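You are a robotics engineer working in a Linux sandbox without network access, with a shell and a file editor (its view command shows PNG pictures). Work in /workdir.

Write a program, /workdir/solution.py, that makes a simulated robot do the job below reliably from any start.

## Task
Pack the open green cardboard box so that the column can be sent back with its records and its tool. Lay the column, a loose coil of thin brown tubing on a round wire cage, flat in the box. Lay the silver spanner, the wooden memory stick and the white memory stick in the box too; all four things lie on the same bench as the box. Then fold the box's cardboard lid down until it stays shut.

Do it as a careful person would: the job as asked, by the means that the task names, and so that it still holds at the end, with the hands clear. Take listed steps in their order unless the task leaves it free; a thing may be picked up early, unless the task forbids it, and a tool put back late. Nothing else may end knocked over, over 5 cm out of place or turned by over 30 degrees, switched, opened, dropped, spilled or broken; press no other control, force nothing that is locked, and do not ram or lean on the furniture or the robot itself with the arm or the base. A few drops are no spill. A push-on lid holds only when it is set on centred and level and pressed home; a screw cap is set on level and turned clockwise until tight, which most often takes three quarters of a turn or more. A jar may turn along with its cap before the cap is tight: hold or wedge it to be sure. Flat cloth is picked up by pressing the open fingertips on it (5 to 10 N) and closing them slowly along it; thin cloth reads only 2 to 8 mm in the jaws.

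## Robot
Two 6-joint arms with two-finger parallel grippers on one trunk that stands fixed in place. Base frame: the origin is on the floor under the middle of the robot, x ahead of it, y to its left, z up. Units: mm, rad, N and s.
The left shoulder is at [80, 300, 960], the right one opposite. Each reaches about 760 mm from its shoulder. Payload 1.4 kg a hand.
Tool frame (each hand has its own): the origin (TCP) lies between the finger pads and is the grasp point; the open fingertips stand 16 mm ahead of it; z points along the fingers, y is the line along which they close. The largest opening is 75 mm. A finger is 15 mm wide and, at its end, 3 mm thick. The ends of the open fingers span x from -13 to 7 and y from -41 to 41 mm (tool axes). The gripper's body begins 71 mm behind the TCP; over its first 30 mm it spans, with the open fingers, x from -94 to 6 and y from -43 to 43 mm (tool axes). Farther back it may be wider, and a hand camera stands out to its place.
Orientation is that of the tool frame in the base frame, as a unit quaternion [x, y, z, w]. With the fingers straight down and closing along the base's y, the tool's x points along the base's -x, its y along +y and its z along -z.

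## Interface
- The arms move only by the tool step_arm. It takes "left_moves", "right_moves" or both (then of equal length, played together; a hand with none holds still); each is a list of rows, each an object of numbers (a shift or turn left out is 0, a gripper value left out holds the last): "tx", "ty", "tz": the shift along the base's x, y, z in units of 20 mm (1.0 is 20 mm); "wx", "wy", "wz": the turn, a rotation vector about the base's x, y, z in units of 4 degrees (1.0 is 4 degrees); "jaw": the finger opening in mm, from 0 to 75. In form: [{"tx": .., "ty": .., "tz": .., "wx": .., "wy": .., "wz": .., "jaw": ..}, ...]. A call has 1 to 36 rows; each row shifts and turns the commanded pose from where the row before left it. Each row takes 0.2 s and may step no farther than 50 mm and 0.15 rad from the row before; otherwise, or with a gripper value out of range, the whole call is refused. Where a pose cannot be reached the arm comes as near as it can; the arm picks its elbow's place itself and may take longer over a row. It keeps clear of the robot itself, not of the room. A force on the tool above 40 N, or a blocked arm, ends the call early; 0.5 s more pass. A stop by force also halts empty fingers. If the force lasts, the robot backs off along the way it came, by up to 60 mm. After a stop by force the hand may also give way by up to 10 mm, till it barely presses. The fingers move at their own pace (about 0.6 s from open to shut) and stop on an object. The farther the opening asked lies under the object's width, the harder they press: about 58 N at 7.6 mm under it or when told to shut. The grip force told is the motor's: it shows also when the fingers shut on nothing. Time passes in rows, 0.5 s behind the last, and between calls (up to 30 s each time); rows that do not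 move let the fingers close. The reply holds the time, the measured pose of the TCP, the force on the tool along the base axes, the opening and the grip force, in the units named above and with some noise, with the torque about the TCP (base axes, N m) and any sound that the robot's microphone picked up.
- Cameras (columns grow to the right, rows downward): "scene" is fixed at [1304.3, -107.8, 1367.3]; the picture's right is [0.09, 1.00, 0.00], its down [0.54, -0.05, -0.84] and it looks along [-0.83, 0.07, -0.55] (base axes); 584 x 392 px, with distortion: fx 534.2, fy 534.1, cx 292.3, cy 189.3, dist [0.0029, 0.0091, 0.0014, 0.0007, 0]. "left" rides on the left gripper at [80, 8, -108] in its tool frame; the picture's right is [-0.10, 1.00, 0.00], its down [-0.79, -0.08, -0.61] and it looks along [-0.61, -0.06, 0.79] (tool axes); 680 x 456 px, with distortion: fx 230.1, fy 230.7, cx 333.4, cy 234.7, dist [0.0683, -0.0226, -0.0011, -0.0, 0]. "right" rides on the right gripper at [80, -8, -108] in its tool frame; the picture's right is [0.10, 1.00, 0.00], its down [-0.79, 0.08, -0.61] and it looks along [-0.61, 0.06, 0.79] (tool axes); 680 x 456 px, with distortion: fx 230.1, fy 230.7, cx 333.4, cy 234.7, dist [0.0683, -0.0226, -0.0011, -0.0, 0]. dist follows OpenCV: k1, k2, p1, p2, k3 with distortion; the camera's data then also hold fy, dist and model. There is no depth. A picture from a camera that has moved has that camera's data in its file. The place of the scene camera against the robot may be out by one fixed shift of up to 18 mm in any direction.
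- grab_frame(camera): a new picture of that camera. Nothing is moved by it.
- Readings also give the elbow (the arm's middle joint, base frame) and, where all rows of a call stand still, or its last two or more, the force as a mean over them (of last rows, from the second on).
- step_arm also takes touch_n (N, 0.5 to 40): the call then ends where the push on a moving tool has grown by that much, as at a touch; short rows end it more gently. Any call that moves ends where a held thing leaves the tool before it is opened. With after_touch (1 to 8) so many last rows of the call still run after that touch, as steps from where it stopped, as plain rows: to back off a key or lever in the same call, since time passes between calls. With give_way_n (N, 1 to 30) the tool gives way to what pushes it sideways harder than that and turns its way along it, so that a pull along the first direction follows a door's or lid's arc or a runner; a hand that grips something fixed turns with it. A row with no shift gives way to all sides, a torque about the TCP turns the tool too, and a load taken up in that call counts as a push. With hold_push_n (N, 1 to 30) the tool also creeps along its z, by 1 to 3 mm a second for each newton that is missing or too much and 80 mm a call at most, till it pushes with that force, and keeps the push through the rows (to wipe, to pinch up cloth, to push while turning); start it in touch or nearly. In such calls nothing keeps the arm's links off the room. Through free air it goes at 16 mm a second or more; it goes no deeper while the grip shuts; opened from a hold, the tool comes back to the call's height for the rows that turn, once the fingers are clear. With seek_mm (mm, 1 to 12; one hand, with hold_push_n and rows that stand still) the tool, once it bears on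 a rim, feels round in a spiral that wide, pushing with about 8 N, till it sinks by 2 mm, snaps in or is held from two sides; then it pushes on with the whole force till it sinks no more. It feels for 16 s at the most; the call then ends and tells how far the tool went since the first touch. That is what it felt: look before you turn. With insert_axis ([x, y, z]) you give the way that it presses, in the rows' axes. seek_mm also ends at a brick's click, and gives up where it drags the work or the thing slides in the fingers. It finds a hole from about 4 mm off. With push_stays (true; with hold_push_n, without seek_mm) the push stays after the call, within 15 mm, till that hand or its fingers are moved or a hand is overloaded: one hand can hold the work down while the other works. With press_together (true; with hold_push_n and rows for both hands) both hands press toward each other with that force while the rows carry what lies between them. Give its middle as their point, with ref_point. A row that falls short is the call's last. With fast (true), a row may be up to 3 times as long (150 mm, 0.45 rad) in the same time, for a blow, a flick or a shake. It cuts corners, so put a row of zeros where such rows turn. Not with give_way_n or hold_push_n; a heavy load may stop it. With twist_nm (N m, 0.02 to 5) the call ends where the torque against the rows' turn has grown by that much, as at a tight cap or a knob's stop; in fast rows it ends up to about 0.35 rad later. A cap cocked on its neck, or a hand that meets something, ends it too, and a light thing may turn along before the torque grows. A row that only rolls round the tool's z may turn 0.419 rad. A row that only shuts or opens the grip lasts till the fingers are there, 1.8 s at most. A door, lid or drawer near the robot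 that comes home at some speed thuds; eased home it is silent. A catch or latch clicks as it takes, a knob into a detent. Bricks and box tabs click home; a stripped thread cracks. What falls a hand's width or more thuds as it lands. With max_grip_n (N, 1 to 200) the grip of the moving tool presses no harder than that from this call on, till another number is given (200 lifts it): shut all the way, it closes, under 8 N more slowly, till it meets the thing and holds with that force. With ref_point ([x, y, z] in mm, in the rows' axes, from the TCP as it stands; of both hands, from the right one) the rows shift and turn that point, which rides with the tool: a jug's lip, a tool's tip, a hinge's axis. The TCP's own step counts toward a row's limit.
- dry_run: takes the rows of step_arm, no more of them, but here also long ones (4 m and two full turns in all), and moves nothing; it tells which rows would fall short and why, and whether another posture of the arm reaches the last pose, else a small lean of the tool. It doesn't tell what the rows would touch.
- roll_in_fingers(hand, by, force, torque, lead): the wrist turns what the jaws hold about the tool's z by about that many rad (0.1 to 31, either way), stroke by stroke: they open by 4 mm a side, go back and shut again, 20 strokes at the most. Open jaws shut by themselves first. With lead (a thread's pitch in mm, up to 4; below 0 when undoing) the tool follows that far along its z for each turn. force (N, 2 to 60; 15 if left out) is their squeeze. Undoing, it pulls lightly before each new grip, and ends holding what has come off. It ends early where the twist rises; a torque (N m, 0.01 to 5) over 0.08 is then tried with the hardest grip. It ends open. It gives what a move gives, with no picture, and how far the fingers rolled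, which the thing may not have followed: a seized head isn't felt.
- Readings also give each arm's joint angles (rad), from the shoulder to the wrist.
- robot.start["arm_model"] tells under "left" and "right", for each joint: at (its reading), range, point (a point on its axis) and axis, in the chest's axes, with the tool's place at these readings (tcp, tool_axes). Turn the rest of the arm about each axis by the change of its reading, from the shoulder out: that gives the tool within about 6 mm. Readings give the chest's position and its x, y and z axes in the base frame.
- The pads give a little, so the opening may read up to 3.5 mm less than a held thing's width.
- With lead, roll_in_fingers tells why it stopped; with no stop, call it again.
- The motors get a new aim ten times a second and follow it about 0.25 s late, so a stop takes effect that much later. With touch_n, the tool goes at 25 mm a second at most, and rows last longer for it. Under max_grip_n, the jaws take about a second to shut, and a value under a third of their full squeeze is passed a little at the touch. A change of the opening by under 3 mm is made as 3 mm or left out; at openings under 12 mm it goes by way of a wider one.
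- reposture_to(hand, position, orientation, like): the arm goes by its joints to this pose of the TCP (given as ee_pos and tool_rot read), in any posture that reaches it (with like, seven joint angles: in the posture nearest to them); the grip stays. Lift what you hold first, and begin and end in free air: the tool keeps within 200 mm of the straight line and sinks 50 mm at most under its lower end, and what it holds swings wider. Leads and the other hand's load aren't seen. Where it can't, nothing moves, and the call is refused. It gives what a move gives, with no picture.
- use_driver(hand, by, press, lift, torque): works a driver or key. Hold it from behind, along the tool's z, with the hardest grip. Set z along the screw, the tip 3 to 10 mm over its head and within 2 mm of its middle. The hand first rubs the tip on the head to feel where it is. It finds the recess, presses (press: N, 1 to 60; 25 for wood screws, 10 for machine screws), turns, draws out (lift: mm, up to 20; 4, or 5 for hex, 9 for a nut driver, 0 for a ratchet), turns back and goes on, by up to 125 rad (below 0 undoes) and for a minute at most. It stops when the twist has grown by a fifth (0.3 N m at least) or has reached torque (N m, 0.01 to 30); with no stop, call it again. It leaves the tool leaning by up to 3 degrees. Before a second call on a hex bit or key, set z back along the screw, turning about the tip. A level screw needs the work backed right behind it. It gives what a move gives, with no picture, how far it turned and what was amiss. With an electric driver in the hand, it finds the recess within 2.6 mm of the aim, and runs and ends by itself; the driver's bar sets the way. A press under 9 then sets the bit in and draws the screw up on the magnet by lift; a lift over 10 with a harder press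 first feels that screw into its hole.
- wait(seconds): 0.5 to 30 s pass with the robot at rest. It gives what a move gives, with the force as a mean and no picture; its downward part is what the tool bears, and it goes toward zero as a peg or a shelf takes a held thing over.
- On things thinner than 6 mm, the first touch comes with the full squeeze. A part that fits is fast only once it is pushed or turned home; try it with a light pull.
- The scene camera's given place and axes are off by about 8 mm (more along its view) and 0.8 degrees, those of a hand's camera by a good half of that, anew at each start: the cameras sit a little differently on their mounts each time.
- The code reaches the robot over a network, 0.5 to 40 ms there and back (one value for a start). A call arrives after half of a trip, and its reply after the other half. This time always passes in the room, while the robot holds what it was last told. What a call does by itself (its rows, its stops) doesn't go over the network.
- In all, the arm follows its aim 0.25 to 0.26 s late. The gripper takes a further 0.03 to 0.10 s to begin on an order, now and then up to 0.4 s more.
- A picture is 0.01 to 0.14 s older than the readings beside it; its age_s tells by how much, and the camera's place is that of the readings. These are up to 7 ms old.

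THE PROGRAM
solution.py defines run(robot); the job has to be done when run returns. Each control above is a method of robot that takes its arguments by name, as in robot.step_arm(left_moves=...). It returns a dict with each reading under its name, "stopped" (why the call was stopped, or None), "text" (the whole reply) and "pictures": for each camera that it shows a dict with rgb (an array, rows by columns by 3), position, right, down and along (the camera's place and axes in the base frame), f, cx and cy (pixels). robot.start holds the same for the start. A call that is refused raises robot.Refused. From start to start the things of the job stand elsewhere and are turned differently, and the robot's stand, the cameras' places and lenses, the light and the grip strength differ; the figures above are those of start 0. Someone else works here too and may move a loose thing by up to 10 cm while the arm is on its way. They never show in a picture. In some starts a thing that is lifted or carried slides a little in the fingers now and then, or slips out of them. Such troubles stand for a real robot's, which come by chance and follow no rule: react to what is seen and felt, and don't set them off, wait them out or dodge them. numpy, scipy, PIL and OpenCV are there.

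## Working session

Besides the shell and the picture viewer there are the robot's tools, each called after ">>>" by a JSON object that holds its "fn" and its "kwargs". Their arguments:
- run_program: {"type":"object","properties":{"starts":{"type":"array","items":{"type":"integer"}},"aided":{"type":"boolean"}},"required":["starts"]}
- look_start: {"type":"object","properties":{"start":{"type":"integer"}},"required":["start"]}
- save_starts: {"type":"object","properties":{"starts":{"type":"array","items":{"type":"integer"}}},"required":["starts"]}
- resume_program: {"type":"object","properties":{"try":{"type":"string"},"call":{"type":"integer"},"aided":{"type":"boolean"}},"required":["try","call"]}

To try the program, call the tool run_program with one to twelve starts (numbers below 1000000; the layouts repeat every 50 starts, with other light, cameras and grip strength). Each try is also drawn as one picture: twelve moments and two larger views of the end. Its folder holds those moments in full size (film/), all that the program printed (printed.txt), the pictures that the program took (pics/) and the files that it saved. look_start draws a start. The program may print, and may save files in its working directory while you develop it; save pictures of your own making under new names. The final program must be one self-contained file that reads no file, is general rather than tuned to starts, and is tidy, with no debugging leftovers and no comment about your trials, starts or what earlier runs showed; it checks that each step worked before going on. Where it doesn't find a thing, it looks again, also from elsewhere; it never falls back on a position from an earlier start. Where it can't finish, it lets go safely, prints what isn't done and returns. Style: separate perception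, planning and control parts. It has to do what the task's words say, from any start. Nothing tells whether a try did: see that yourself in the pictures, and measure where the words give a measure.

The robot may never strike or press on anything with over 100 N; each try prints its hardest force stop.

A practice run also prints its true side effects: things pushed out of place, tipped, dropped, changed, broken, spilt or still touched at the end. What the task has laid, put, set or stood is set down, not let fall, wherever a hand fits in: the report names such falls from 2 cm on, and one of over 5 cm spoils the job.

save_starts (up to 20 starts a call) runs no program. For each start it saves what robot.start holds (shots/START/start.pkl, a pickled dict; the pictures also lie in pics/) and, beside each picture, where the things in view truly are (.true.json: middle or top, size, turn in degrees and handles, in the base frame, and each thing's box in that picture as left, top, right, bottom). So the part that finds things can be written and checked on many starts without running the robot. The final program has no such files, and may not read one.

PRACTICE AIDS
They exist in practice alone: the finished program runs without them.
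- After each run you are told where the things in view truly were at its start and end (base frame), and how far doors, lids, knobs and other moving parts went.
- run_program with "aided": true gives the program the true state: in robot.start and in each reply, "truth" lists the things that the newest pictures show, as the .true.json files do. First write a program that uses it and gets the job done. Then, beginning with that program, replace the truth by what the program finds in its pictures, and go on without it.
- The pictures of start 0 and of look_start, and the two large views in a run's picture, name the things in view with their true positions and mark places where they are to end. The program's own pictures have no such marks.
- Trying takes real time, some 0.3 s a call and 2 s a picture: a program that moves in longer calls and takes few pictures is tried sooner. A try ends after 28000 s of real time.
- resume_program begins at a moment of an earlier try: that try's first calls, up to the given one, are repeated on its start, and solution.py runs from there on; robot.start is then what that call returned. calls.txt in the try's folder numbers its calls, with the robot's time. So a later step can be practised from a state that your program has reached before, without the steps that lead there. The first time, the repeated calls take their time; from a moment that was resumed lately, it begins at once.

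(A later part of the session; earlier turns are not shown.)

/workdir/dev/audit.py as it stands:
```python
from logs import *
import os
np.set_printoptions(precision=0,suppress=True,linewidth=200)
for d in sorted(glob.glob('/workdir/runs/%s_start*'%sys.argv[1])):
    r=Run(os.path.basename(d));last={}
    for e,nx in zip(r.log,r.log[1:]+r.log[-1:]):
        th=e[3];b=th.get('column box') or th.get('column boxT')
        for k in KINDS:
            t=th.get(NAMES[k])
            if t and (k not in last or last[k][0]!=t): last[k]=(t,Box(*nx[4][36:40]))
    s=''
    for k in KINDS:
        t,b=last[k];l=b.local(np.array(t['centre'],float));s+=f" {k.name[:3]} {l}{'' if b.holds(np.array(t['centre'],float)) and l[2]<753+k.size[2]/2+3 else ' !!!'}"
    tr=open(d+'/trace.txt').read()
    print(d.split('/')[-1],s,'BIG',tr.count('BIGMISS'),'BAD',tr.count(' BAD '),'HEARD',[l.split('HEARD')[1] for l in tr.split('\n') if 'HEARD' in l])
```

```bash
cd /workdir/dev; python audit.py 024 | cut -c1-170; grep -h PATH ../runs/024*/trace.txt | sed 's/.*PATH ends//' | awk '$4<4 || $6<8 || $10>6' | tr '\n' '|'; echo; grep -B9 -A2 SETBACK ../runs/024_start108/trace.txt | cut -c1-190;  grep -B7 -A1 SETBACK ../runs/024_start107/trace.txt | cut -c1-190; grep -A6 "swing_lid 1.7" ../runs/024_start110/trace.txt | cut -c1-170; grep "BIGM\|swing_lid" ../runs/024_start11[03]/trace.txt | cut -c1-170
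```

```text
024_start100  col [ 53.   4. 771.] spa [-57. -24. 757.] woo [ 50.  -3. 759.] whi [-106.  -32.  758.] BIG 2 BAD 3 HEARD [' thud']
024_start102  col [ 40.   9. 771.] spa [-81. -17. 757.] woo [-79.  54. 759.] whi [-111.  -49.  758.] BIG 1 BAD 6 HEARD [' thud']
024_start104  col [ 35.  13. 771.] spa [-78. -18. 757.] woo [ 23.   2. 759.] whi [-118.  -12.  758.] BIG 1 BAD 5 HEARD [' thud']
024_start106  col [ 49.   6. 771.] spa [-83. -27. 757.] woo [ 41.  -6. 759.] whi [-51. -68. 758.] BIG 5 BAD 6 HEARD [' thud']
024_start107  col [ 48.   6. 771.] spa [-59. -15. 757.] woo [ 67.  12. 759.] whi [-108.   19.  758.] BIG 7 BAD 16 HEARD [' thud']
024_start108  col [ 45.  -5. 771.] spa [-66. -28. 757.] woo [ 42.  -8. 759.] whi [-109.   -5.  758.] BIG 3 BAD 7 HEARD [' thud']
024_start109  col [ 47.   5. 771.] spa [-69. -19. 757.] woo [ 34.  -6. 759.] whi [-118.  -19.  758.] BIG 1 BAD 2 HEARD [' thud']
024_start110  col [ 48.  -5. 771.] spa [-68. -21. 757.] woo [-101.   29.  759.] whi [-116.  -18.  758.] BIG 2 BAD 4 HEARD [' thud']
024_start112  col [ 37.   7. 771.] spa [-81. -23. 757.] woo [ 14.  -5. 759.] whi [-114.   71.  758.] BIG 2 BAD 7 HEARD [' thud']
024_start113  col [ 46.  -7. 771.] spa [-67. -33. 757.] woo [ 28. -19. 759.] whi [-115.  -18.  758.] BIG 2 BAD 5 HEARD [' thud']
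024_start114  col [ 41.  10. 771.] spa [-78.  -8. 757.] woo [-100.  -54.  759.] whi [-71.  65. 758.] BIG 0 BAD 4 HEARD [' thud']
024_start117  col [ 49.  10. 771.] spa [-89. -22. 757.] woo [ 26.  -4. 759.] whi [-108.   30.  758.] BIG 0 BAD 4 HEARD [' thud']
 2 13 min 2 mid 48 len 895 cpu 0.7| 0 49 min 0 mid 99 len 90 cpu 0.2|
[  172 c110 p39]    plan_lay [-68.3 -19.9] [-91.2  -3.   12. ]
[  172 c110 p39]    PATH ends 37 9 min 9 mid 33 len 395 cpu 0.3
[  176 c111 p39]    travel right p [618.1  52.  905.2] miss [-1.9 -1.9  5.4] F [-13.5, -8.0, -2.5] jaw 10.7 clear 33 5s
[  176 c113 p41]    fit right ok  n85 0.89 s7 err [1.4 0.  0.1 0.3] off [-0.3  0.4 -0.   5.4 -0.4 -2. ] doubt 1.5
[  176 c113 p41]    PATH ends 29 9 min 9 mid 99 len 90 cpu 0.2
[  181 c117 p41]    travel right p [561.7  63.1 817.4] miss [ 0.9 -0.4  1.1] F [-10.2, -7.9, -0.8] jaw 10.7 clear 9 5s
[  184 c120 p41]    settle right p [563.7  68.5 784.6] miss [1.2 0.9 1.1] F [7.2, 5.0, 0.3] jaw 10.7
[  186 c122 p41]    touch_down right p [563.5  67.9 773.4] miss [ 0.6 -0.7 -0.2] F [-7.0, -4.6, 1.0] jaw 10.7
[  187 c123 p41]    open right p [564.8  68.7 773.9] miss [1.9 0.1 0.5] F [-0.7, -1.3, 1.1] jaw 24.8
[  189 c125 p41] SETBACK the right arm is held up
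[  189 c125 p41] recover
[  189 c125 p41]    PATH ends 10 100 min 10 mid 37 len 990 cpu 1.1
[  253 c143 p48]    travel right p [ 685.6 -388.9  806.2] miss [1.  0.4 1.1] F [3.5, -1.0, 1.6] jaw 49.9 clear 38 4s
[  253 c145 p50]    fit right BAD n0 0.00 s0 err [ 0.7 -2.5 -0.2  0.3] off [ 0.5 -0.3  0.6 -0.5  1.9  3.9] doubt 2.7
[  253 c145 p50]    is_there None
[  256 c146 p50]    travel right p [ 699.  -417.7  904.9] miss [ 0.4  0.1 -1.2] F [15.0, -1.3, -0.3] jaw 75.1 clear 53 3s
[  256 c148 p52]    fit right BAD n0 0.00 s0 err [ 0.7 -2.4 -0.2  0.3] off [ 0.5 -0.3  0.6 -0.5  1.9  3.9] doubt 2.7
[  256 c148 p52]    spot spanner ['r'] 0.73 [ 735.  -341.9] err [ 5.7 -2.7] yaw 4
[  256 c148 p52]    plan_transfer 43+29 grasp [-22.3  47.6   1.1] 0.04 lay [-70.  -54.7] [-130.4  -16.6    0.5]
[  256 c148 p52] SETBACK the spanner lies less handily than it did
[  256 c148 p52] recover
--
[  310 c179 p60]    travel right p [ 711.1 -322.8  800.2] miss [-0.8 -0.6 -4.4] F [4.9, 0.6, 0.8] jaw 63.2 clear 32 4s
[  310 c181 p62]    fit right BAD n0 0.00 s0 err [-0.4 -2.8  0.4  0.2] off [ 0.6  0.   0.8 -0.6  1.8  3.7] doubt 2.3
[  310 c181 p62]    is_there [-2.3  5.  -0. ]
[  312 c183 p62]    BIGMISS right p [ 715.8 -323.   804. ] miss [ 2.9  0.4 10.2] F [-8.2, -0.2, 1.0] jaw 63.2
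[  314 c185 p62]    settle right p [ 717.9 -325.8  773.1] miss [ 1.1 -0.3  0.8] F [-10.9, -0.3, 1.3] jaw 63.2
[  316 c187 p62]    touch_down right p [ 720.5 -326.2  768.5] miss [ 2.4 -0.1  9.1] F [-4.0, 0.2, 1.9] jaw 63.2
[  319 c188 p62]    grip right p [ 727.8 -328.1  770.5] miss [ 9.7 -2.  11.1] F [-3.6, -1.0, 2.7] jaw 0.0
[  319 c188 p62] SETBACK the fingers have missed the spanner
[  319 c188 p62] recover
--
[  344 c201 p69]    is_there [-4.7  0.1 -0. ]
[  345 c202 p69]    BIGMISS right p [ 707.2 -314.6  789. ] miss [ -5.7   1.7 -15.8] F [-2.5, 0.0, -1.1] jaw 41.8
[  346 c203 p69]    BIGMISS right p [ 718.8 -317.3  803.6] miss [ 3.6 -0.6  9.6] F [-7.5, 0.3, 0.7] jaw 41.8
[  350 c207 p69]    settle right p [ 720.8 -317.9  773.4] miss [ 1.4 -0.1  1. ] F [-5.5, -0.3, 1.2] jaw 41.8
[  352 c209 p69]    touch_down right p [ 721.5 -318.9  767.7] miss [ 0.7 -0.8  8.2] F [-4.1, 1.1, 3.2] jaw 41.8
[  354 c210 p69]    grip right p [ 724.4 -320.   768.1] miss [ 3.6 -1.9  8.6] F [-1.0, 0.5, 1.5] jaw 11.9
[  355 c211 p69]    BIGMISS right p [ 710.3 -318.   772.3] miss [-6.5 -0.8 -9.9] F [-3.9, 0.7, -1.5] jaw 11.9
[  357 c212 p69] SETBACK the right arm was stopped in row 3 (right hand): the held thing left the tool; the commanded pose is now the measured one
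[  357 c212 p69] recover
[   29 c22 p15] swing_lid 1.710422666954443
[   29 c22 p15]    plan_swing 2 [0.38, -1.0, 21.61, -0.46, 0.0, 0.01, 15.07, -1.0, 18.05, -0.4, -0.0, -0.01, 15.12]
[   29 c22 p15]    plan_swing 2 [-0.39, 0.98, 11.41, -2.8, -0.06, -0.15, 17.71, 0.98, 20.97, -2.68, -0.0, 0.0, 14.95]
[   71 c23 p15]    travel left p [432.3 180.9 917.4] miss [-0.9 -1.5 -0.8] F [-6.5, -1.5, 1.3] jaw 15.2 clear 28 42s
[   71 c25 p17]    fit left ok  n88 0.85 s1 err [ 1.8  0.6 -0.4  0.5] off [-0.2 -0.   0.4 -1.8 -1.2 -3.9] doubt 1.6
[   73 c27 p17]    travel left p [439.6 162.9 916.1] miss [1.5 0.1 0.7] F [-4.2, -1.6, 2.1] jaw 15.2 clear 12 2s
[   80 c33 p17]    settle left p [419.  122.  896.7] miss [ 1.3 -0.7 -0.3] F [4.0, -0.6, -2.3] jaw 15.2
../runs/024_start110/trace.txt:[   29 c22 p15] swing_lid 1.710422666954443
../runs/024_start110/trace.txt:[  216 c132 p39]    BIGMISS right p [ 507.3 -131.5  887.1] miss [ 8.5 -0.8  7.7] F [3.7, 2.6, -2.1] jaw 55.6
../runs/024_start110/trace.txt:[  358 c261 p78] swing_lid 0.10471975511965978
../runs/024_start110/trace.txt:[  362 c262 p78]    BIGMISS right p [ 601.5 -196.9  914.3] miss [ 3.8  3.4 12.4] F [0.4, -0.1, 0.2] jaw 55.6
../runs/024_start113/trace.txt:[  250 c150 p42]    BIGMISS right p [ 458.7 -132.9  932.4] miss [10.1  1.3  2.2] F [7.3, 2.2, 1.2] jaw 74.9
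../runs/024_start113/trace.txt:[  360 c244 p72]    BIGMISS right p [ 478.9 -332.1  793.3] miss [ 5.6 -0.  10. ] F [0.1, -0.8, -2.3] jaw 18.2
../runs/024_start113/trace.txt:[  421 c295 p83] swing_lid 0.10471975511965978
```

```bash
cd /workdir && wc -l src/*.py && cat dev/build.sh && ls runs | tail -30
```

```text
    17 src/a_head.py
   279 src/b_geom.py
   269 src/c_view.py
   128 src/d1_track.py
   242 src/d2_things.py
    77 src/d4_eyes.py
    86 src/e_clear.py
   107 src/f_path.py
   195 src/g_grasp.py
    92 src/h_lid.py
   131 src/i_stage.py
    30 src/j_look.py
   151 src/k_control.py
   407 src/m_job.py
  2211 total
#!/bin/bash
cd /workdir; cat src/[a-z]*.py > dev/lib.py
if [ -n "$1" ]; then cat dev/lib.py $1 > solution.py; else cp dev/lib.py solution.py; fi
019_start73
019_start81
019_start82
019_start86
019_start87
022_start101
022_start103
022_start105
022_start111
022_start112
022_start115
022_start116
022_start121
022_start122
022_start130
022_start133
022_start50
023_start112
024_start100
024_start102
024_start104
024_start106
024_start107
024_start108
024_start109
024_start110
024_start112
024_start113
024_start114
024_start117
```

```bash
cd /workdir && cat src/a_head.py src/b_geom.py src/c_view.py
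```

```text
"""Pack the column, the spanner and both memory sticks into the green box and shut its lid.

Parts: geometry (arms, box), perception, planning, control, and the job itself.
Lengths are in mm and angles in rad; poses are (position, rotation matrix) in the base frame.
"""
from contextlib import suppress
from copy import copy
from dataclasses import astuple, dataclass, replace
from functools import partial

import cv2
import numpy as np
from scipy import ndimage
from scipy.optimize import least_squares
from scipy.spatial.distance import cdist
from scipy.spatial.transform import Rotation

# ======================================================================================
# Geometry
# ======================================================================================

DEG = np.pi / 180
UP = np.array([0.0, 0.0, 1.0])
HANDS = ("left", "right")

BENCH_Z = 750.0
WORK_DEPTH, GEAR_HEIGHT = 405.0, 100.0  # behind so deep a strip of the bench stands other equipment
BOX_HALF = np.array([150.0, 107.5])     # along the hinge, across it
BOX_HEIGHT, CARD, LID_LENGTH = 98.0, 3.0, 215.0
LID_AJAR = 80 * DEG                     # the lid of the open box stands at about this angle
FLOOR_Z, RIM_Z = BENCH_Z + CARD, BENCH_Z + BOX_HEIGHT
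CAGE_INNER, CAGE_OUTER, CAGE_HEIGHT = 64.0, 84.0, 34.0
TAG_INNER, TAG_HALF = 45.0, 25.0        # the column's stiff tag stands inward from the top of the cage
WIDE_OPEN = 75.0
FINGER_TIP = 16.0                       # how far the fingertips stand ahead of the TCP


def unit(v):
    return v / np.maximum(np.linalg.norm(v, axis=-1, keepdims=True), 1e-9)


def wrap(a):
    return (a + np.pi) % (2 * np.pi) - np.pi


def ramp(values, zero, one):
    return np.clip((values - zero) / (one - zero), 0, 1)


def turn(axis, angle):
    """Rotation matrices about the x (0), y (1) or z (2) axis, for any array of angles."""
    c, s = np.cos(angle), np.sin(angle)
    i, j = (axis + 1) % 3, (axis + 2) % 3
    m = np.zeros(np.shape(angle) + (3, 3))
    m[..., axis, axis] = 1
    m[..., i, i], m[..., j, j], m[..., i, j], m[..., j, i] = c, c, -s, s
    return m


def exp_rot(vector):
    return Rotation.from_rotvec(vector).as_matrix()


def log_rot(matrix):
    return Rotation.from_matrix(matrix).as_rotvec()


def transposed(m):
    return np.swapaxes(m, -1, -2)


def rotate(m, v):
    return (m @ np.asarray(v, float)[..., None])[..., 0]


def chained(outer, inner):
    """The pose that inner, given in the frame outer, has in the frame that outer is given in."""
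    return outer[0] + rotate(outer[1], inner[0]), outer[1] @ inner[1]


def inverted(pose):
    return -rotate(transposed(pose[1]), pose[0]), transposed(pose[1])


def shifted(pose, change):
    """A pose moved by change[:3] and turned by change[3:], both in its own axes."""
    return chained(pose, (change[:3], exp_rot(change[3:])))


def read_pose(reading, hand):
    return np.array(reading[hand + "_ee_pos"], float), Rotation.from_quat(reading[hand + "_tool_rot"]).as_matrix()


def tool_rotation(heading, pitch, roll=0.0):
    """Fingers down, then leant by pitch toward the heading and rolled about the heading."""
    return turn(2, heading) @ turn(0, roll) @ turn(1, np.pi - pitch)


def refine(cost, samples, low, high, rng, rounds=14, shrink=0.8):
    """The best sample and its cost, by ever finer random draws round the best ones."""
    low, high = np.array(low, float), np.array(high, float)
    costs = cost(samples)
    for step in range(rounds):
        best = np.argsort(costs)[:48 - 42 * step // rounds]
        samples, costs = samples[best], costs[best]
        spread = (high - low) * 0.12 * shrink ** step * (rng.random((400, len(low))) < 0.5)
        fresh = np.clip(samples[rng.integers(len(best), size=400)] + rng.normal(size=spread.shape) * spread, low, high)
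        samples, costs = np.vstack([samples, fresh]), np.r_[costs, cost(fresh)]
    return samples[np.argmin(costs)], costs.min()


class Kinematics:
    """One arm. Its angles: azimuth, shoulder, elbow, wrist pitch, wrist lean, tool roll."""

    def __init__(self, model, chest):
        joints = [0, 1, 3, 4, 5, 6]
        point = np.array(model["point"])[joints] + chest
        axis = np.array(model["axis"])[joints]
        tcp, rot = np.array(model["tcp"]) + chest, np.array(model["tool_axes"]).T
        wrist = point[4] + axis[4] * (axis[4] @ (point[5] - point[4]))
        self.base = np.array([*point[0, :2], point[1, 2]])
        self.offset = np.linalg.norm(point[1] - self.base)
        self.upper = np.linalg.norm(point[2] - point[1])
        self.fore = np.linalg.norm(point[3] - point[2])
        self.drop = np.linalg.norm(wrist - point[3])
        self.hand = rot.T @ (tcp - wrist)
        now = self.inverse(tcp, rot)[0]
        sign = np.sign(np.sum(axis * self.axes(now), axis=1))
        travel = np.array(model["range"])[joints] - np.array(model["at"])[joints, None]
        self.low, self.high = np.sort(now[:, None] + sign[:, None] * travel, axis=1).T
        self.low[2] = 0.2               # the elbow is never stretched straight

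    def chain(self, q):
        """Places of shoulder, elbow, pitch joint, wrist and TCP, and the links' rotations."""
        plane = turn(2, q[..., 0])
        upper, fore, pitch = (plane @ turn(1, q[..., 1:k].sum(-1)) for k in (2, 3, 4))
        lean = pitch @ turn(0, q[..., 4])
        tool = lean @ turn(2, q[..., 5])
        shoulder = self.base + self.offset * plane[..., 0]
        elbow = shoulder + self.upper * upper[..., 2]
        knuckle = elbow + self.fore * fore[..., 2]
        wrist = knuckle + self.drop * pitch[..., 2]
        return (shoulder, elbow, knuckle, wrist, wrist + tool @ self.hand), (upper, fore, pitch, lean, tool)

    def forward(self, q):
        places, rotations = self.chain(q)
        return places[-1], rotations[-1]

    def axes(self, q):
        upper, _, pitch, _, tool = self.chain(q)[1]
        return np.array([UP, upper[:, 1], upper[:, 1], upper[:, 1], pitch[:, 0], tool[:, 2]])

    def inverse(self, p, rot):
        """Elbow-up angles for poses, and by how much each pose is too far away."""
        wrist = p - rot @ self.hand - self.base
        azimuth = np.arctan2(wrist[..., 1], wrist[..., 0])
        local = turn(2, -azimuth) @ rot
        pitch = np.arctan2(local[..., 0, 2], local[..., 2, 2]) % (2 * np.pi)
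        lean = -np.arcsin(np.clip(local[..., 1, 2], -1, 1))
        roll = np.arctan2(local[..., 1, 0], local[..., 1, 1])
        out = np.hypot(wrist[..., 0], wrist[..., 1]) - self.offset - self.drop * np.sin(pitch)
        up = wrist[..., 2] - self.drop * np.cos(pitch)
        span = np.hypot(out, up)
        elbow = np.arccos(np.clip((span ** 2 - self.upper ** 2 - self.fore ** 2) / (2 * self.upper * self.fore), -1, 1))
        shoulder = np.arctan2(out, up) - np.arctan2(self.fore * np.sin(elbow), self.upper + self.fore * np.cos(elbow))
        q = np.stack([azimuth, shoulder, elbow, pitch - shoulder - elbow, lean, roll], -1)
        return q, np.maximum(span - self.upper - self.fore, 0)

    def solve(self, p, rot):
        """Angles for poses, and their room: the least angle to a joint's limit (below 0: out of reach)."""
        q, beyond = self.inverse(p, rot)
        return q, self.room(q) - beyond / 100

    def room(self, q):
        return np.minimum(q - self.low, self.high - q).min(-1)


@dataclass
class Box:
    """The box's frame has x along the hinge and the hinge on the +y side; lid is 0 when shut."""
    x: float
    y: float
    yaw: float
    lid: float

    @property
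    def frame(self):
        return np.array([self.x, self.y, 0.0]), turn(2, self.yaw)

    @property
    def shut(self):
        """Whether the lid is down, or nearly."""
        return self.lid < 10 * DEG

    def lid_frame(self, angle=None):
        """Origin on the hinge, x against the hinge, y out to the lid's free edge, z out of its top."""
        origin, rot = self.frame
        angle = self.lid if angle is None else angle
        return origin + rot @ [0, BOX_HALF[1], RIM_Z + 1], rot @ turn(2, np.pi) @ turn(0, angle)

    def local(self, points):
        origin, rot = self.frame
        return (points - origin) @ rot

    def world(self, points):
        origin, rot = self.frame
        return points @ rot.T + origin

    def holds(self, points):
        return np.all(np.abs(self.local(points)[..., :2]) < BOX_HALF, -1)


@dataclass(frozen=True)
class Kind:
    name: str
    size: tuple                         # length, width, height
    grip_width: float                   # its width and its height where the fingers take it
    grip_height: float
    opening: float                      # the opening with which they come to it
    grip_at: float = 0.0                # the middle of the stretch that can be gripped, along the thing
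    grip_range: float = 0.0


COLUMN = Kind("column", (168.0, 168.0, CAGE_HEIGHT), 20.0, CAGE_HEIGHT, 52.0)
SPANNER = Kind("spanner", (141.0, 23.0, 7.0), 10.0, 4.0, 38.0, 0.0, 30.0)
WOODEN_STICK = Kind("wooden memory stick", (64.0, 21.0, 10.0), 21.0, 10.0, 44.0, -4.0, 10.0)
WHITE_STICK = Kind("white memory stick", (45.0, 19.0, 8.0), 19.0, 8.0, 42.0, -4.0, 4.0)
KINDS = (COLUMN, SPANNER, WOODEN_STICK, WHITE_STICK)


@dataclass
class Thing:
    """A thing lying flat; x runs along it: toward a stick's plug, toward the column's tag."""
    kind: Kind
    centre: np.ndarray
    yaw: float = 0.0
    likeness: float = 0.0               # how plainly it was seen

    @property
    def frame(self):
        return self.centre, turn(2, self.yaw)

    @property
    def ground(self):
        return self.centre[2] - self.kind.size[2] / 2


@dataclass
class World:
    """What is known of the bench."""
    box: Box
    things: list
    front: float                        # the x of the bench's edge
    home: Box = None                    # where the box belongs

    def without(self, kind):
        return replace(self, things=[thing for thing in self.things if thing.kind is not kind])

    def thing(self, kind):
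        return next((thing for thing in self.things if thing.kind is kind), None)

    def with_box(self, box):
        """The world after the box has been slid, with what is in it."""
        def moved(thing):
            return replace(thing, centre=box.world(self.box.local(thing.centre)), yaw=thing.yaw + box.yaw - self.box.yaw)

        return replace(self, box=box, things=[moved(each) if self.box.holds(each.centre) else each for each in self.things])


def outside(*gaps):
    """Signed distance to a solid that is bounded along axes at right angles, from the gap on each."""
    return np.sqrt(sum(np.maximum(g, 0) ** 2 for g in gaps)) + np.minimum(np.maximum.reduce(gaps), 0)


def wall_distance(box, points):
    x, y, z = np.moveaxis(box.local(points), -1, 0)
    middle = BOX_HALF - CARD / 2
    return outside(np.abs(outside(np.abs(x) - middle[0], np.abs(y) - middle[1])) - CARD / 2, z - RIM_Z)


def lid_distance(box, points, angle=None):
    origin, rot = box.lid_frame(angle)
    x, y, z = np.moveaxis((points - origin) @ rot, -1, 0)
    return outside(np.abs(x) - BOX_HALF[0], np.abs(y - LID_LENGTH / 2) - LID_LENGTH / 2, np.abs(z) - CARD / 2)


def thing_distance(thing, points):
    x, y, z = np.moveaxis((points - thing.centre) @ thing.frame[1], -1, 0)
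    length, width, height = thing.kind.size
    if thing.kind is COLUMN:
        radial = np.hypot(x, y)
        tag = outside(np.maximum(x - CAGE_INNER, TAG_INNER - x), np.abs(y) - TAG_HALF)
        return outside(np.minimum(np.maximum(radial - CAGE_OUTER, CAGE_INNER - radial), tag), z - height / 2)
    return outside(np.abs(x) - length / 2, np.abs(y) - width / 2, z - height / 2)


# ======================================================================================
# Perception: pictures and the box
# ======================================================================================

# Sections through a finger: (z, least x, thickness there, thickness at x = 6), in the tool frame.
FINGER_SECTIONS = ((16, -5, 3, 3), (0, -16, 5, 6), (-20, -30, 9, 13), (-40, -58, 14, 24), (-55, -92, 17, 33),
                   (-66, -92, 17, 33))


def corners(xs, ys, zs):
    return np.array([(x, y, z) for x in xs for y in ys for z in zs], float)


def hand_solids(jaw):
    """Convex pieces of the hand that its own camera sees, as corner points in the tool frame."""
    solids = [corners((-94, 4), (-44, 44), (-88, -62)), corners((-70, -15), (-30, 30), (-150, -80))]
    for side in (1, -1):
        rings = [np.array([(x0, 0, z), (6, 0, z), (6, thick, z), (x0, thin, z)]) for z, x0, thin, thick in FINGER_SECTIONS]
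        solids += [(np.vstack(pair) + [0, jaw / 2, 0]) * [1, side, 1] for pair in zip(rings, rings[1:])]
    return solids


class Lens:
    def __init__(self, picture):
        self.focal = np.array([picture["f"], picture.get("fy", picture["f"])])
        self.centre = np.array([picture["cx"], picture["cy"]])
        self.dist = np.array(picture.get("dist", np.zeros(5)), float)
        self.size = np.array(picture["rgb"].shape[1::-1])

    def project(self, local):
        """Pixels of points in the camera's frame; those behind or far beside it land far outside."""
        xy = local[..., :2] / np.maximum(local[..., 2:], 1e-3)
        x, y = np.moveaxis(xy, -1, 0)
        k1, k2, p1, p2, k3 = self.dist
        r2 = np.minimum(x * x + y * y, 3.6)
        bent = xy * (1 + r2 * (k1 + r2 * (k2 + r2 * k3)))[..., None]
        x, y = np.clip(x, -2, 2), np.clip(y, -2, 2)
        bent += np.stack([2 * p1 * x * y + p2 * (r2 + 2 * x * x), p1 * (r2 + 2 * y * y) + 2 * p2 * x * y], -1)
        return np.clip(bent * self.focal + self.centre, -5000, 5000)

    def sees(self, pixels, border=2):
        return np.all((pixels >= border) & (pixels < self.size - 1 - border), -1)


def sample(image, pixels):
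    flat = pixels.reshape(-1, pixels.shape[-2], 2).astype(np.float32)
    values = cv2.remap(image, flat[..., 0], flat[..., 1], cv2.INTER_LINEAR, borderMode=cv2.BORDER_REPLICATE)
    return values.reshape(pixels.shape[:-1] + image.shape[2:])


def told_pose(picture):
    return np.array(picture["position"], float), np.array([picture[k] for k in ("right", "down", "along")]).T


def bench_colour(picture):
    """The colour of the bench in front of the robot, or None if the picture shows too little of it."""
    grid = np.array([(x, y, BENCH_Z) for x in range(440, 740, 6) for y in range(-520, 440, 6)])
    lens = Lens(picture)
    position, axes = told_pose(picture)
    pixels = lens.project((grid - position) @ axes)
    columns, rows = pixels[lens.sees(pixels)].astype(int).T
    colours = picture["rgb"][rows, columns].astype(np.float32)
    bright = colours.sum(1)
    if len(colours) < 300:
        return None
    light = (bright > 0.7 * np.percentile(picture["rgb"].sum(2), 97)) & (colours.max(1) < 252)
    if light.sum() < 200:
        return None
    level = np.median(bright[light])
    return np.median(colours[light] / bright[light, None], 0).astype(np.float32) * level


class View:
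    """A picture, with colours scaled so that the bench is 1, and what was read beside it."""

    def __init__(self, camera, picture, white, angles, jaws):
        self.camera, self.angles, self.jaws = camera, angles, jaws
        self.lens = Lens(picture)
        self.pose = self.told = told_pose(picture)
        self.colour = picture["rgb"].astype(np.float32) / white
        self.hidden = np.zeros(self.colour.shape[:2], np.uint8)
        red, green, blue = np.moveaxis(cv2.GaussianBlur(self.colour, (0, 0), 0.8), -1, 0)
        self.green = np.minimum(green - 0.7 * red - 0.3 * blue, 1.25 * green - blue) / (green + 0.08)

    def local(self, points, pose=None):
        position, axes = pose or self.pose
        return (points - position) @ axes

    def project(self, points, pose=None):
        return self.lens.project(self.local(points, pose))

    def hide_balls(self, centres, radii):
        local = self.local(centres)
        for pixel, point, radius in zip(self.lens.project(local), local, radii):
            if point[2] > 1.5 * radius:
                size = radius * self.lens.focal[0] * np.linalg.norm(point) / point[2] ** 2
                cv2.circle(self.hidden, tuple(int(v) for v in pixel), int(size) + 2, 1, -1)

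    def hide_solids(self, solids, rim):
        for solid in solids:
            hull = cv2.convexHull(self.project(solid).astype(np.int32))
            cv2.fillConvexPoly(self.hidden, hull, 1)
            cv2.polylines(self.hidden, [hull], True, 1, 2 * rim)


def box_solids(box):
    """The box's hull and its lid, each as (origin, rotation, low corner, high corner)."""
    return [(*box.frame, np.array([*-BOX_HALF, BENCH_Z]), np.array([*BOX_HALF, RIM_Z])),
            (*box.lid_frame(), np.array([-BOX_HALF[0], 0, -1.0]), np.array([BOX_HALF[0], LID_LENGTH, 1.0]))]


def rays_hit(solid, eye, points, reach=np.inf):
    """Whether the rays from the eye through the points meet the solid, within reach times their length."""
    origin, rot, low, high = solid
    start, way = (eye - origin) @ rot, (points - eye) @ rot + 1e-9
    near, far = (low - start) / way, (high - start) / way
    enter, leave = np.minimum(near, far).max(-1), np.maximum(near, far).min(-1)
    return (enter < leave) & (leave > 0) & (enter < reach)


def outline(box, eye):
    """Points on the outline that box and lid show to an eye.

    For each: its solid's index, its place in that solid's frame, its edge's axis, and how squarely its face is seen."""
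    solids, found = box_solids(box), [np.empty((0, 6))]
    for index, (origin, rot, low, high) in enumerate(solids):
        local_eye, bounds = (eye - origin) @ rot, np.array([low, high])
        facing = np.array([local_eye < low, local_eye > high])
        for axis in range(3):
            i, j = (axis + 1) % 3, (axis + 2) % 3
            for a, b in np.ndindex(2, 2):
                if facing[a, i] != facing[b, j] and high[axis] - low[axis] > 20:
                    steps = np.arange(low[axis] + 5, high[axis] - 3, 7.0)
                    rows = np.tile([0.0, 0, 0, index, axis, 0], (len(steps), 1))
                    rows[:, axis], rows[:, i], rows[:, j] = steps, bounds[a, i], bounds[b, j]
                    rows[:, 5] = np.abs(unit(local_eye - rows[:, :3])[:, 2 if index else i if facing[a, i] else j])
                    other, pad = solids[1 - index], -0.5 if index and box.shut else 3
                    padded = (*other[:2], other[2] - pad, other[3] + pad)
                    found.append(rows[~rays_hit(padded, eye, rows[:, :3] @ rot.T + origin)])
    rows = np.vstack(found)
    return rows[:, 3].astype(int), rows[:, :3], rows[:, 4].astype(int), rows[:, 5]


def on_solids(box, index, points):
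    origins, rots = (np.array(part) for part in list(zip(*box_solids(box)))[:2])
    return rotate(rots[index], points) + origins[index]


@dataclass
class Edges:
    """Where points of the box's outline were seen in a picture."""
    index: np.ndarray
    points: np.ndarray
    pixels: np.ndarray
    normals: np.ndarray
    expected: int

    def misses(self, view, pose, box):
        return np.sum((view.project(on_solids(box, self.index, self.points), pose) - self.pixels) * self.normals, -1)


def strongest_peaks(profiles, merit, offsets):
    """For each profile the offset of its peak of highest merit, and whether it has one."""
    merit = merit * (profiles >= np.roll(profiles, 1, 1)) * (profiles > np.roll(profiles, -1, 1))
    rows, best = np.arange(len(merit)), np.argmax(merit, 1).clip(1, len(offsets) - 2)
    before, at, after = (profiles[rows, best + k] for k in (-1, 0, 1))
    return offsets[best] + 0.25 * np.clip((before - after) / np.minimum(before - 2 * at + after, -1e-9), -1, 1), merit[rows, best] > 0


def find_edges(view, box, reach):
    """Searches across the expected outline, up to reach pixels, for the step from green to anything else."""
    index, points, axis, slant = outline(box, view.pose[0])
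    world = on_solids(box, index, points)
    pixels = view.project(world)
    keep = view.lens.sees(pixels, 4) & (view.local(world)[:, 2] > 25)
    keep[keep] = view.hidden[tuple(pixels[keep].astype(int).T[::-1])] == 0
    index, points, axis, slant, pixels = (a[keep] for a in (index, points, axis, slant, pixels))
    if not keep.any():
        return Edges(index, points, pixels, pixels, 0)
    along = unit(view.project(on_solids(box, index, points + np.eye(3)[axis])) - pixels)
    middles = np.array([(low + high) / 2 for _, _, low, high in box_solids(box)])[index]
    inward = view.project(on_solids(box, index, points + 0.02 * (middles - points))) - pixels
    normals = along[:, ::-1] * [1, -1]
    normals *= -np.sign(np.sum(normals * inward, -1, keepdims=True))

    offsets = np.arange(-reach - 4, reach + 4.1, 0.5)
    line = pixels[:, None] + offsets[:, None] * normals[:, None]
    strip = line + np.array([-1.5, 0, 1.5])[:, None, None, None] * along[:, None]
    green, colour = sample(view.green, strip).mean(0), sample(view.colour, strip).mean(0)
    blind = ndimage.maximum_filter1d((sample(view.hidden, line) > 0) | ~view.lens.sees(line, 0), 13, axis=1)
    green = ndimage.uniform_filter1d(green, 3, axis=1)
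    inner = np.roll(ndimage.maximum_filter1d(green, 5, axis=1), 4, 1)
    outer = np.roll(ndimage.uniform_filter1d(green, 5, axis=1), -6, 1)
    contrast = np.linalg.norm(ndimage.gaussian_filter1d(colour, 1.4, axis=1, order=1), axis=-1)
    good = (inner - outer > 0.04) & (inner > 0.04) & (outer < 0.05) & (contrast > 0.012) & ~blind & (np.abs(offsets) <= reach)
    merit = good * np.sqrt(contrast * np.abs(inner - outer)) * (2 + offsets / reach * (reach > 8))
    shift, hit = strongest_peaks(contrast, merit, offsets)
    due = (slant > 0.25) | (hit & (np.abs(shift) < 1))      # seen at a grazing angle, the card may mirror the room
    return Edges(index[hit], points[hit], (pixels + shift[:, None] * normals)[hit], normals[hit], int(due.sum()))


def guess_box(view, lids):
    """The few poses of the box whose silhouettes best cover the green in a picture, the best first."""
    green = cv2.morphologyEx((view.green > 0.055).astype(np.uint8), cv2.MORPH_OPEN, np.ones((2, 2), np.uint8))
    green = ndimage.binary_fill_holes(cv2.morphologyEx(green, cv2.MORPH_CLOSE, np.ones((5, 5), np.uint8)))
    gain = np.where(green, 1, np.where(view.hidden, 0, -0.8)).astype(np.float32)
    gain = cv2.resize(gain, None, fx=0.25, fy=0.25, interpolation=cv2.INTER_AREA)

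    def scores(box, shifts):
        solids = [corners(*zip(low, high)) @ rot.T + origin for origin, rot, low, high in box_solids(box)]
        for pair in np.round((view.project(np.array(solids) + shifts[:, None, None]) - 1.5) * 4).astype(np.int32):
            mask = np.zeros(gain.shape, np.uint8)
            for pixels in pair:
                cv2.fillConvexPoly(mask, cv2.convexHull(pixels), 1, shift=4)
            yield cv2.mean(gain, mask)[0] * cv2.countNonZero(mask)

    def best(box, shifts):
        found = list(scores(box, shifts))
        x, y, _ = shifts[np.argmax(found)]
        return max(found), replace(box, x=box.x + x, y=box.y + y)

    coarse = corners(np.arange(360, 800, 40), np.arange(-320, 360, 40), [0])
    fine = corners(*[np.arange(-24, 25, 8)] * 2, [0])
    found = [best(best(Box(0, 0, yaw * DEG, lid), coarse)[1], fine) for yaw in range(-180, 180, 8) for lid in lids]
    kept = []
    for _, box in sorted(found, key=lambda pair: -pair[0]):
        if all(abs(wrap(box.yaw - other.yaw)) > 20 * DEG or box.lid != other.lid for other in kept):
            kept.append(box)
    return kept[:4]


LID_LABEL = corners(np.linspace(-122, -18, 8), np.linspace(32, 181, 10), [CARD / 2])    # the white label, in the lid's frame


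def label_on_top(view, box):
    """Whether the label is seen where the shut lid has it; None if that place is hidden.

    This tells a shut box from one whose open lid is seen edge-on, which the outline does not."""
    origin, rot = box.lid_frame(0)
    points = LID_LABEL @ rot.T + origin
    pixels = view.project(points)
    seen = view.lens.sees(pixels) & (sample(view.hidden, pixels) == 0)
    if not box.shut:
        seen &= ~rays_hit(box_solids(box)[1], view.pose[0], points, 1)
    white = (sample(view.green, pixels) < 0.04) & (sample(view.colour, pixels).mean(1) > 0.45)
    return bool(np.mean(white[seen]) > 0.65) if seen.mean() > 0.25 else None


# The finger's two edges that its camera sees against the room; y counts from the pad.
FINGER_OUTLINES = (((-49.7, 2.1, -37.9), (-28.4, 1.1, -11.3), (-17.7, 0.5, 1.7), (-5.4, 0.7, 16.2), (2, 1, 17.6)),
                   ((6.7, 3.1, 14), (6.3, 5.9, 0.4), (6.8, 7.7, -12.1), (7.6, 15, -31.9)))


def find_fingers(view, mount, reach):
    """Points of the fingers' outline, the pixels at which the dark ends there, their normals, and how many were sought."""
    pairs = np.array([pair for line in FINGER_OUTLINES for pair in zip(line, line[1:])]) + [0, view.jaws[view.camera] / 2, 0]
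    pairs = np.repeat(np.vstack([pairs, pairs * [1, -1, 1]]), 4, axis=0)
    way = pairs[:, 1] - pairs[:, 0]
    points = pairs[:, 0] + way * np.resize([0.125, 0.375, 0.625, 0.875], len(way))[:, None]
    pixels = view.project(points, mount)
    normals = unit(view.project(points + unit(way), mount) - pixels)[:, ::-1] * [1, -1] * np.sign(points[:, 1:2])
    offsets = np.arange(-reach - 3, reach + 3.1, 0.5)
    grey = sample(view.colour.mean(2), pixels[:, None] + offsets[:, None] * normals[:, None])
    slope = ndimage.gaussian_filter1d(grey, 1.4, axis=1, order=1)
    good = (np.roll(grey, 5, 1) < 0.35) & (np.roll(grey, -5, 1) > 0.45) & (np.abs(offsets) <= reach)
    shift, hit = strongest_peaks(slope, good * slope, offsets)
    return points[hit], (pixels + shift[:, None] * normals)[hit], normals[hit], len(hit)
```

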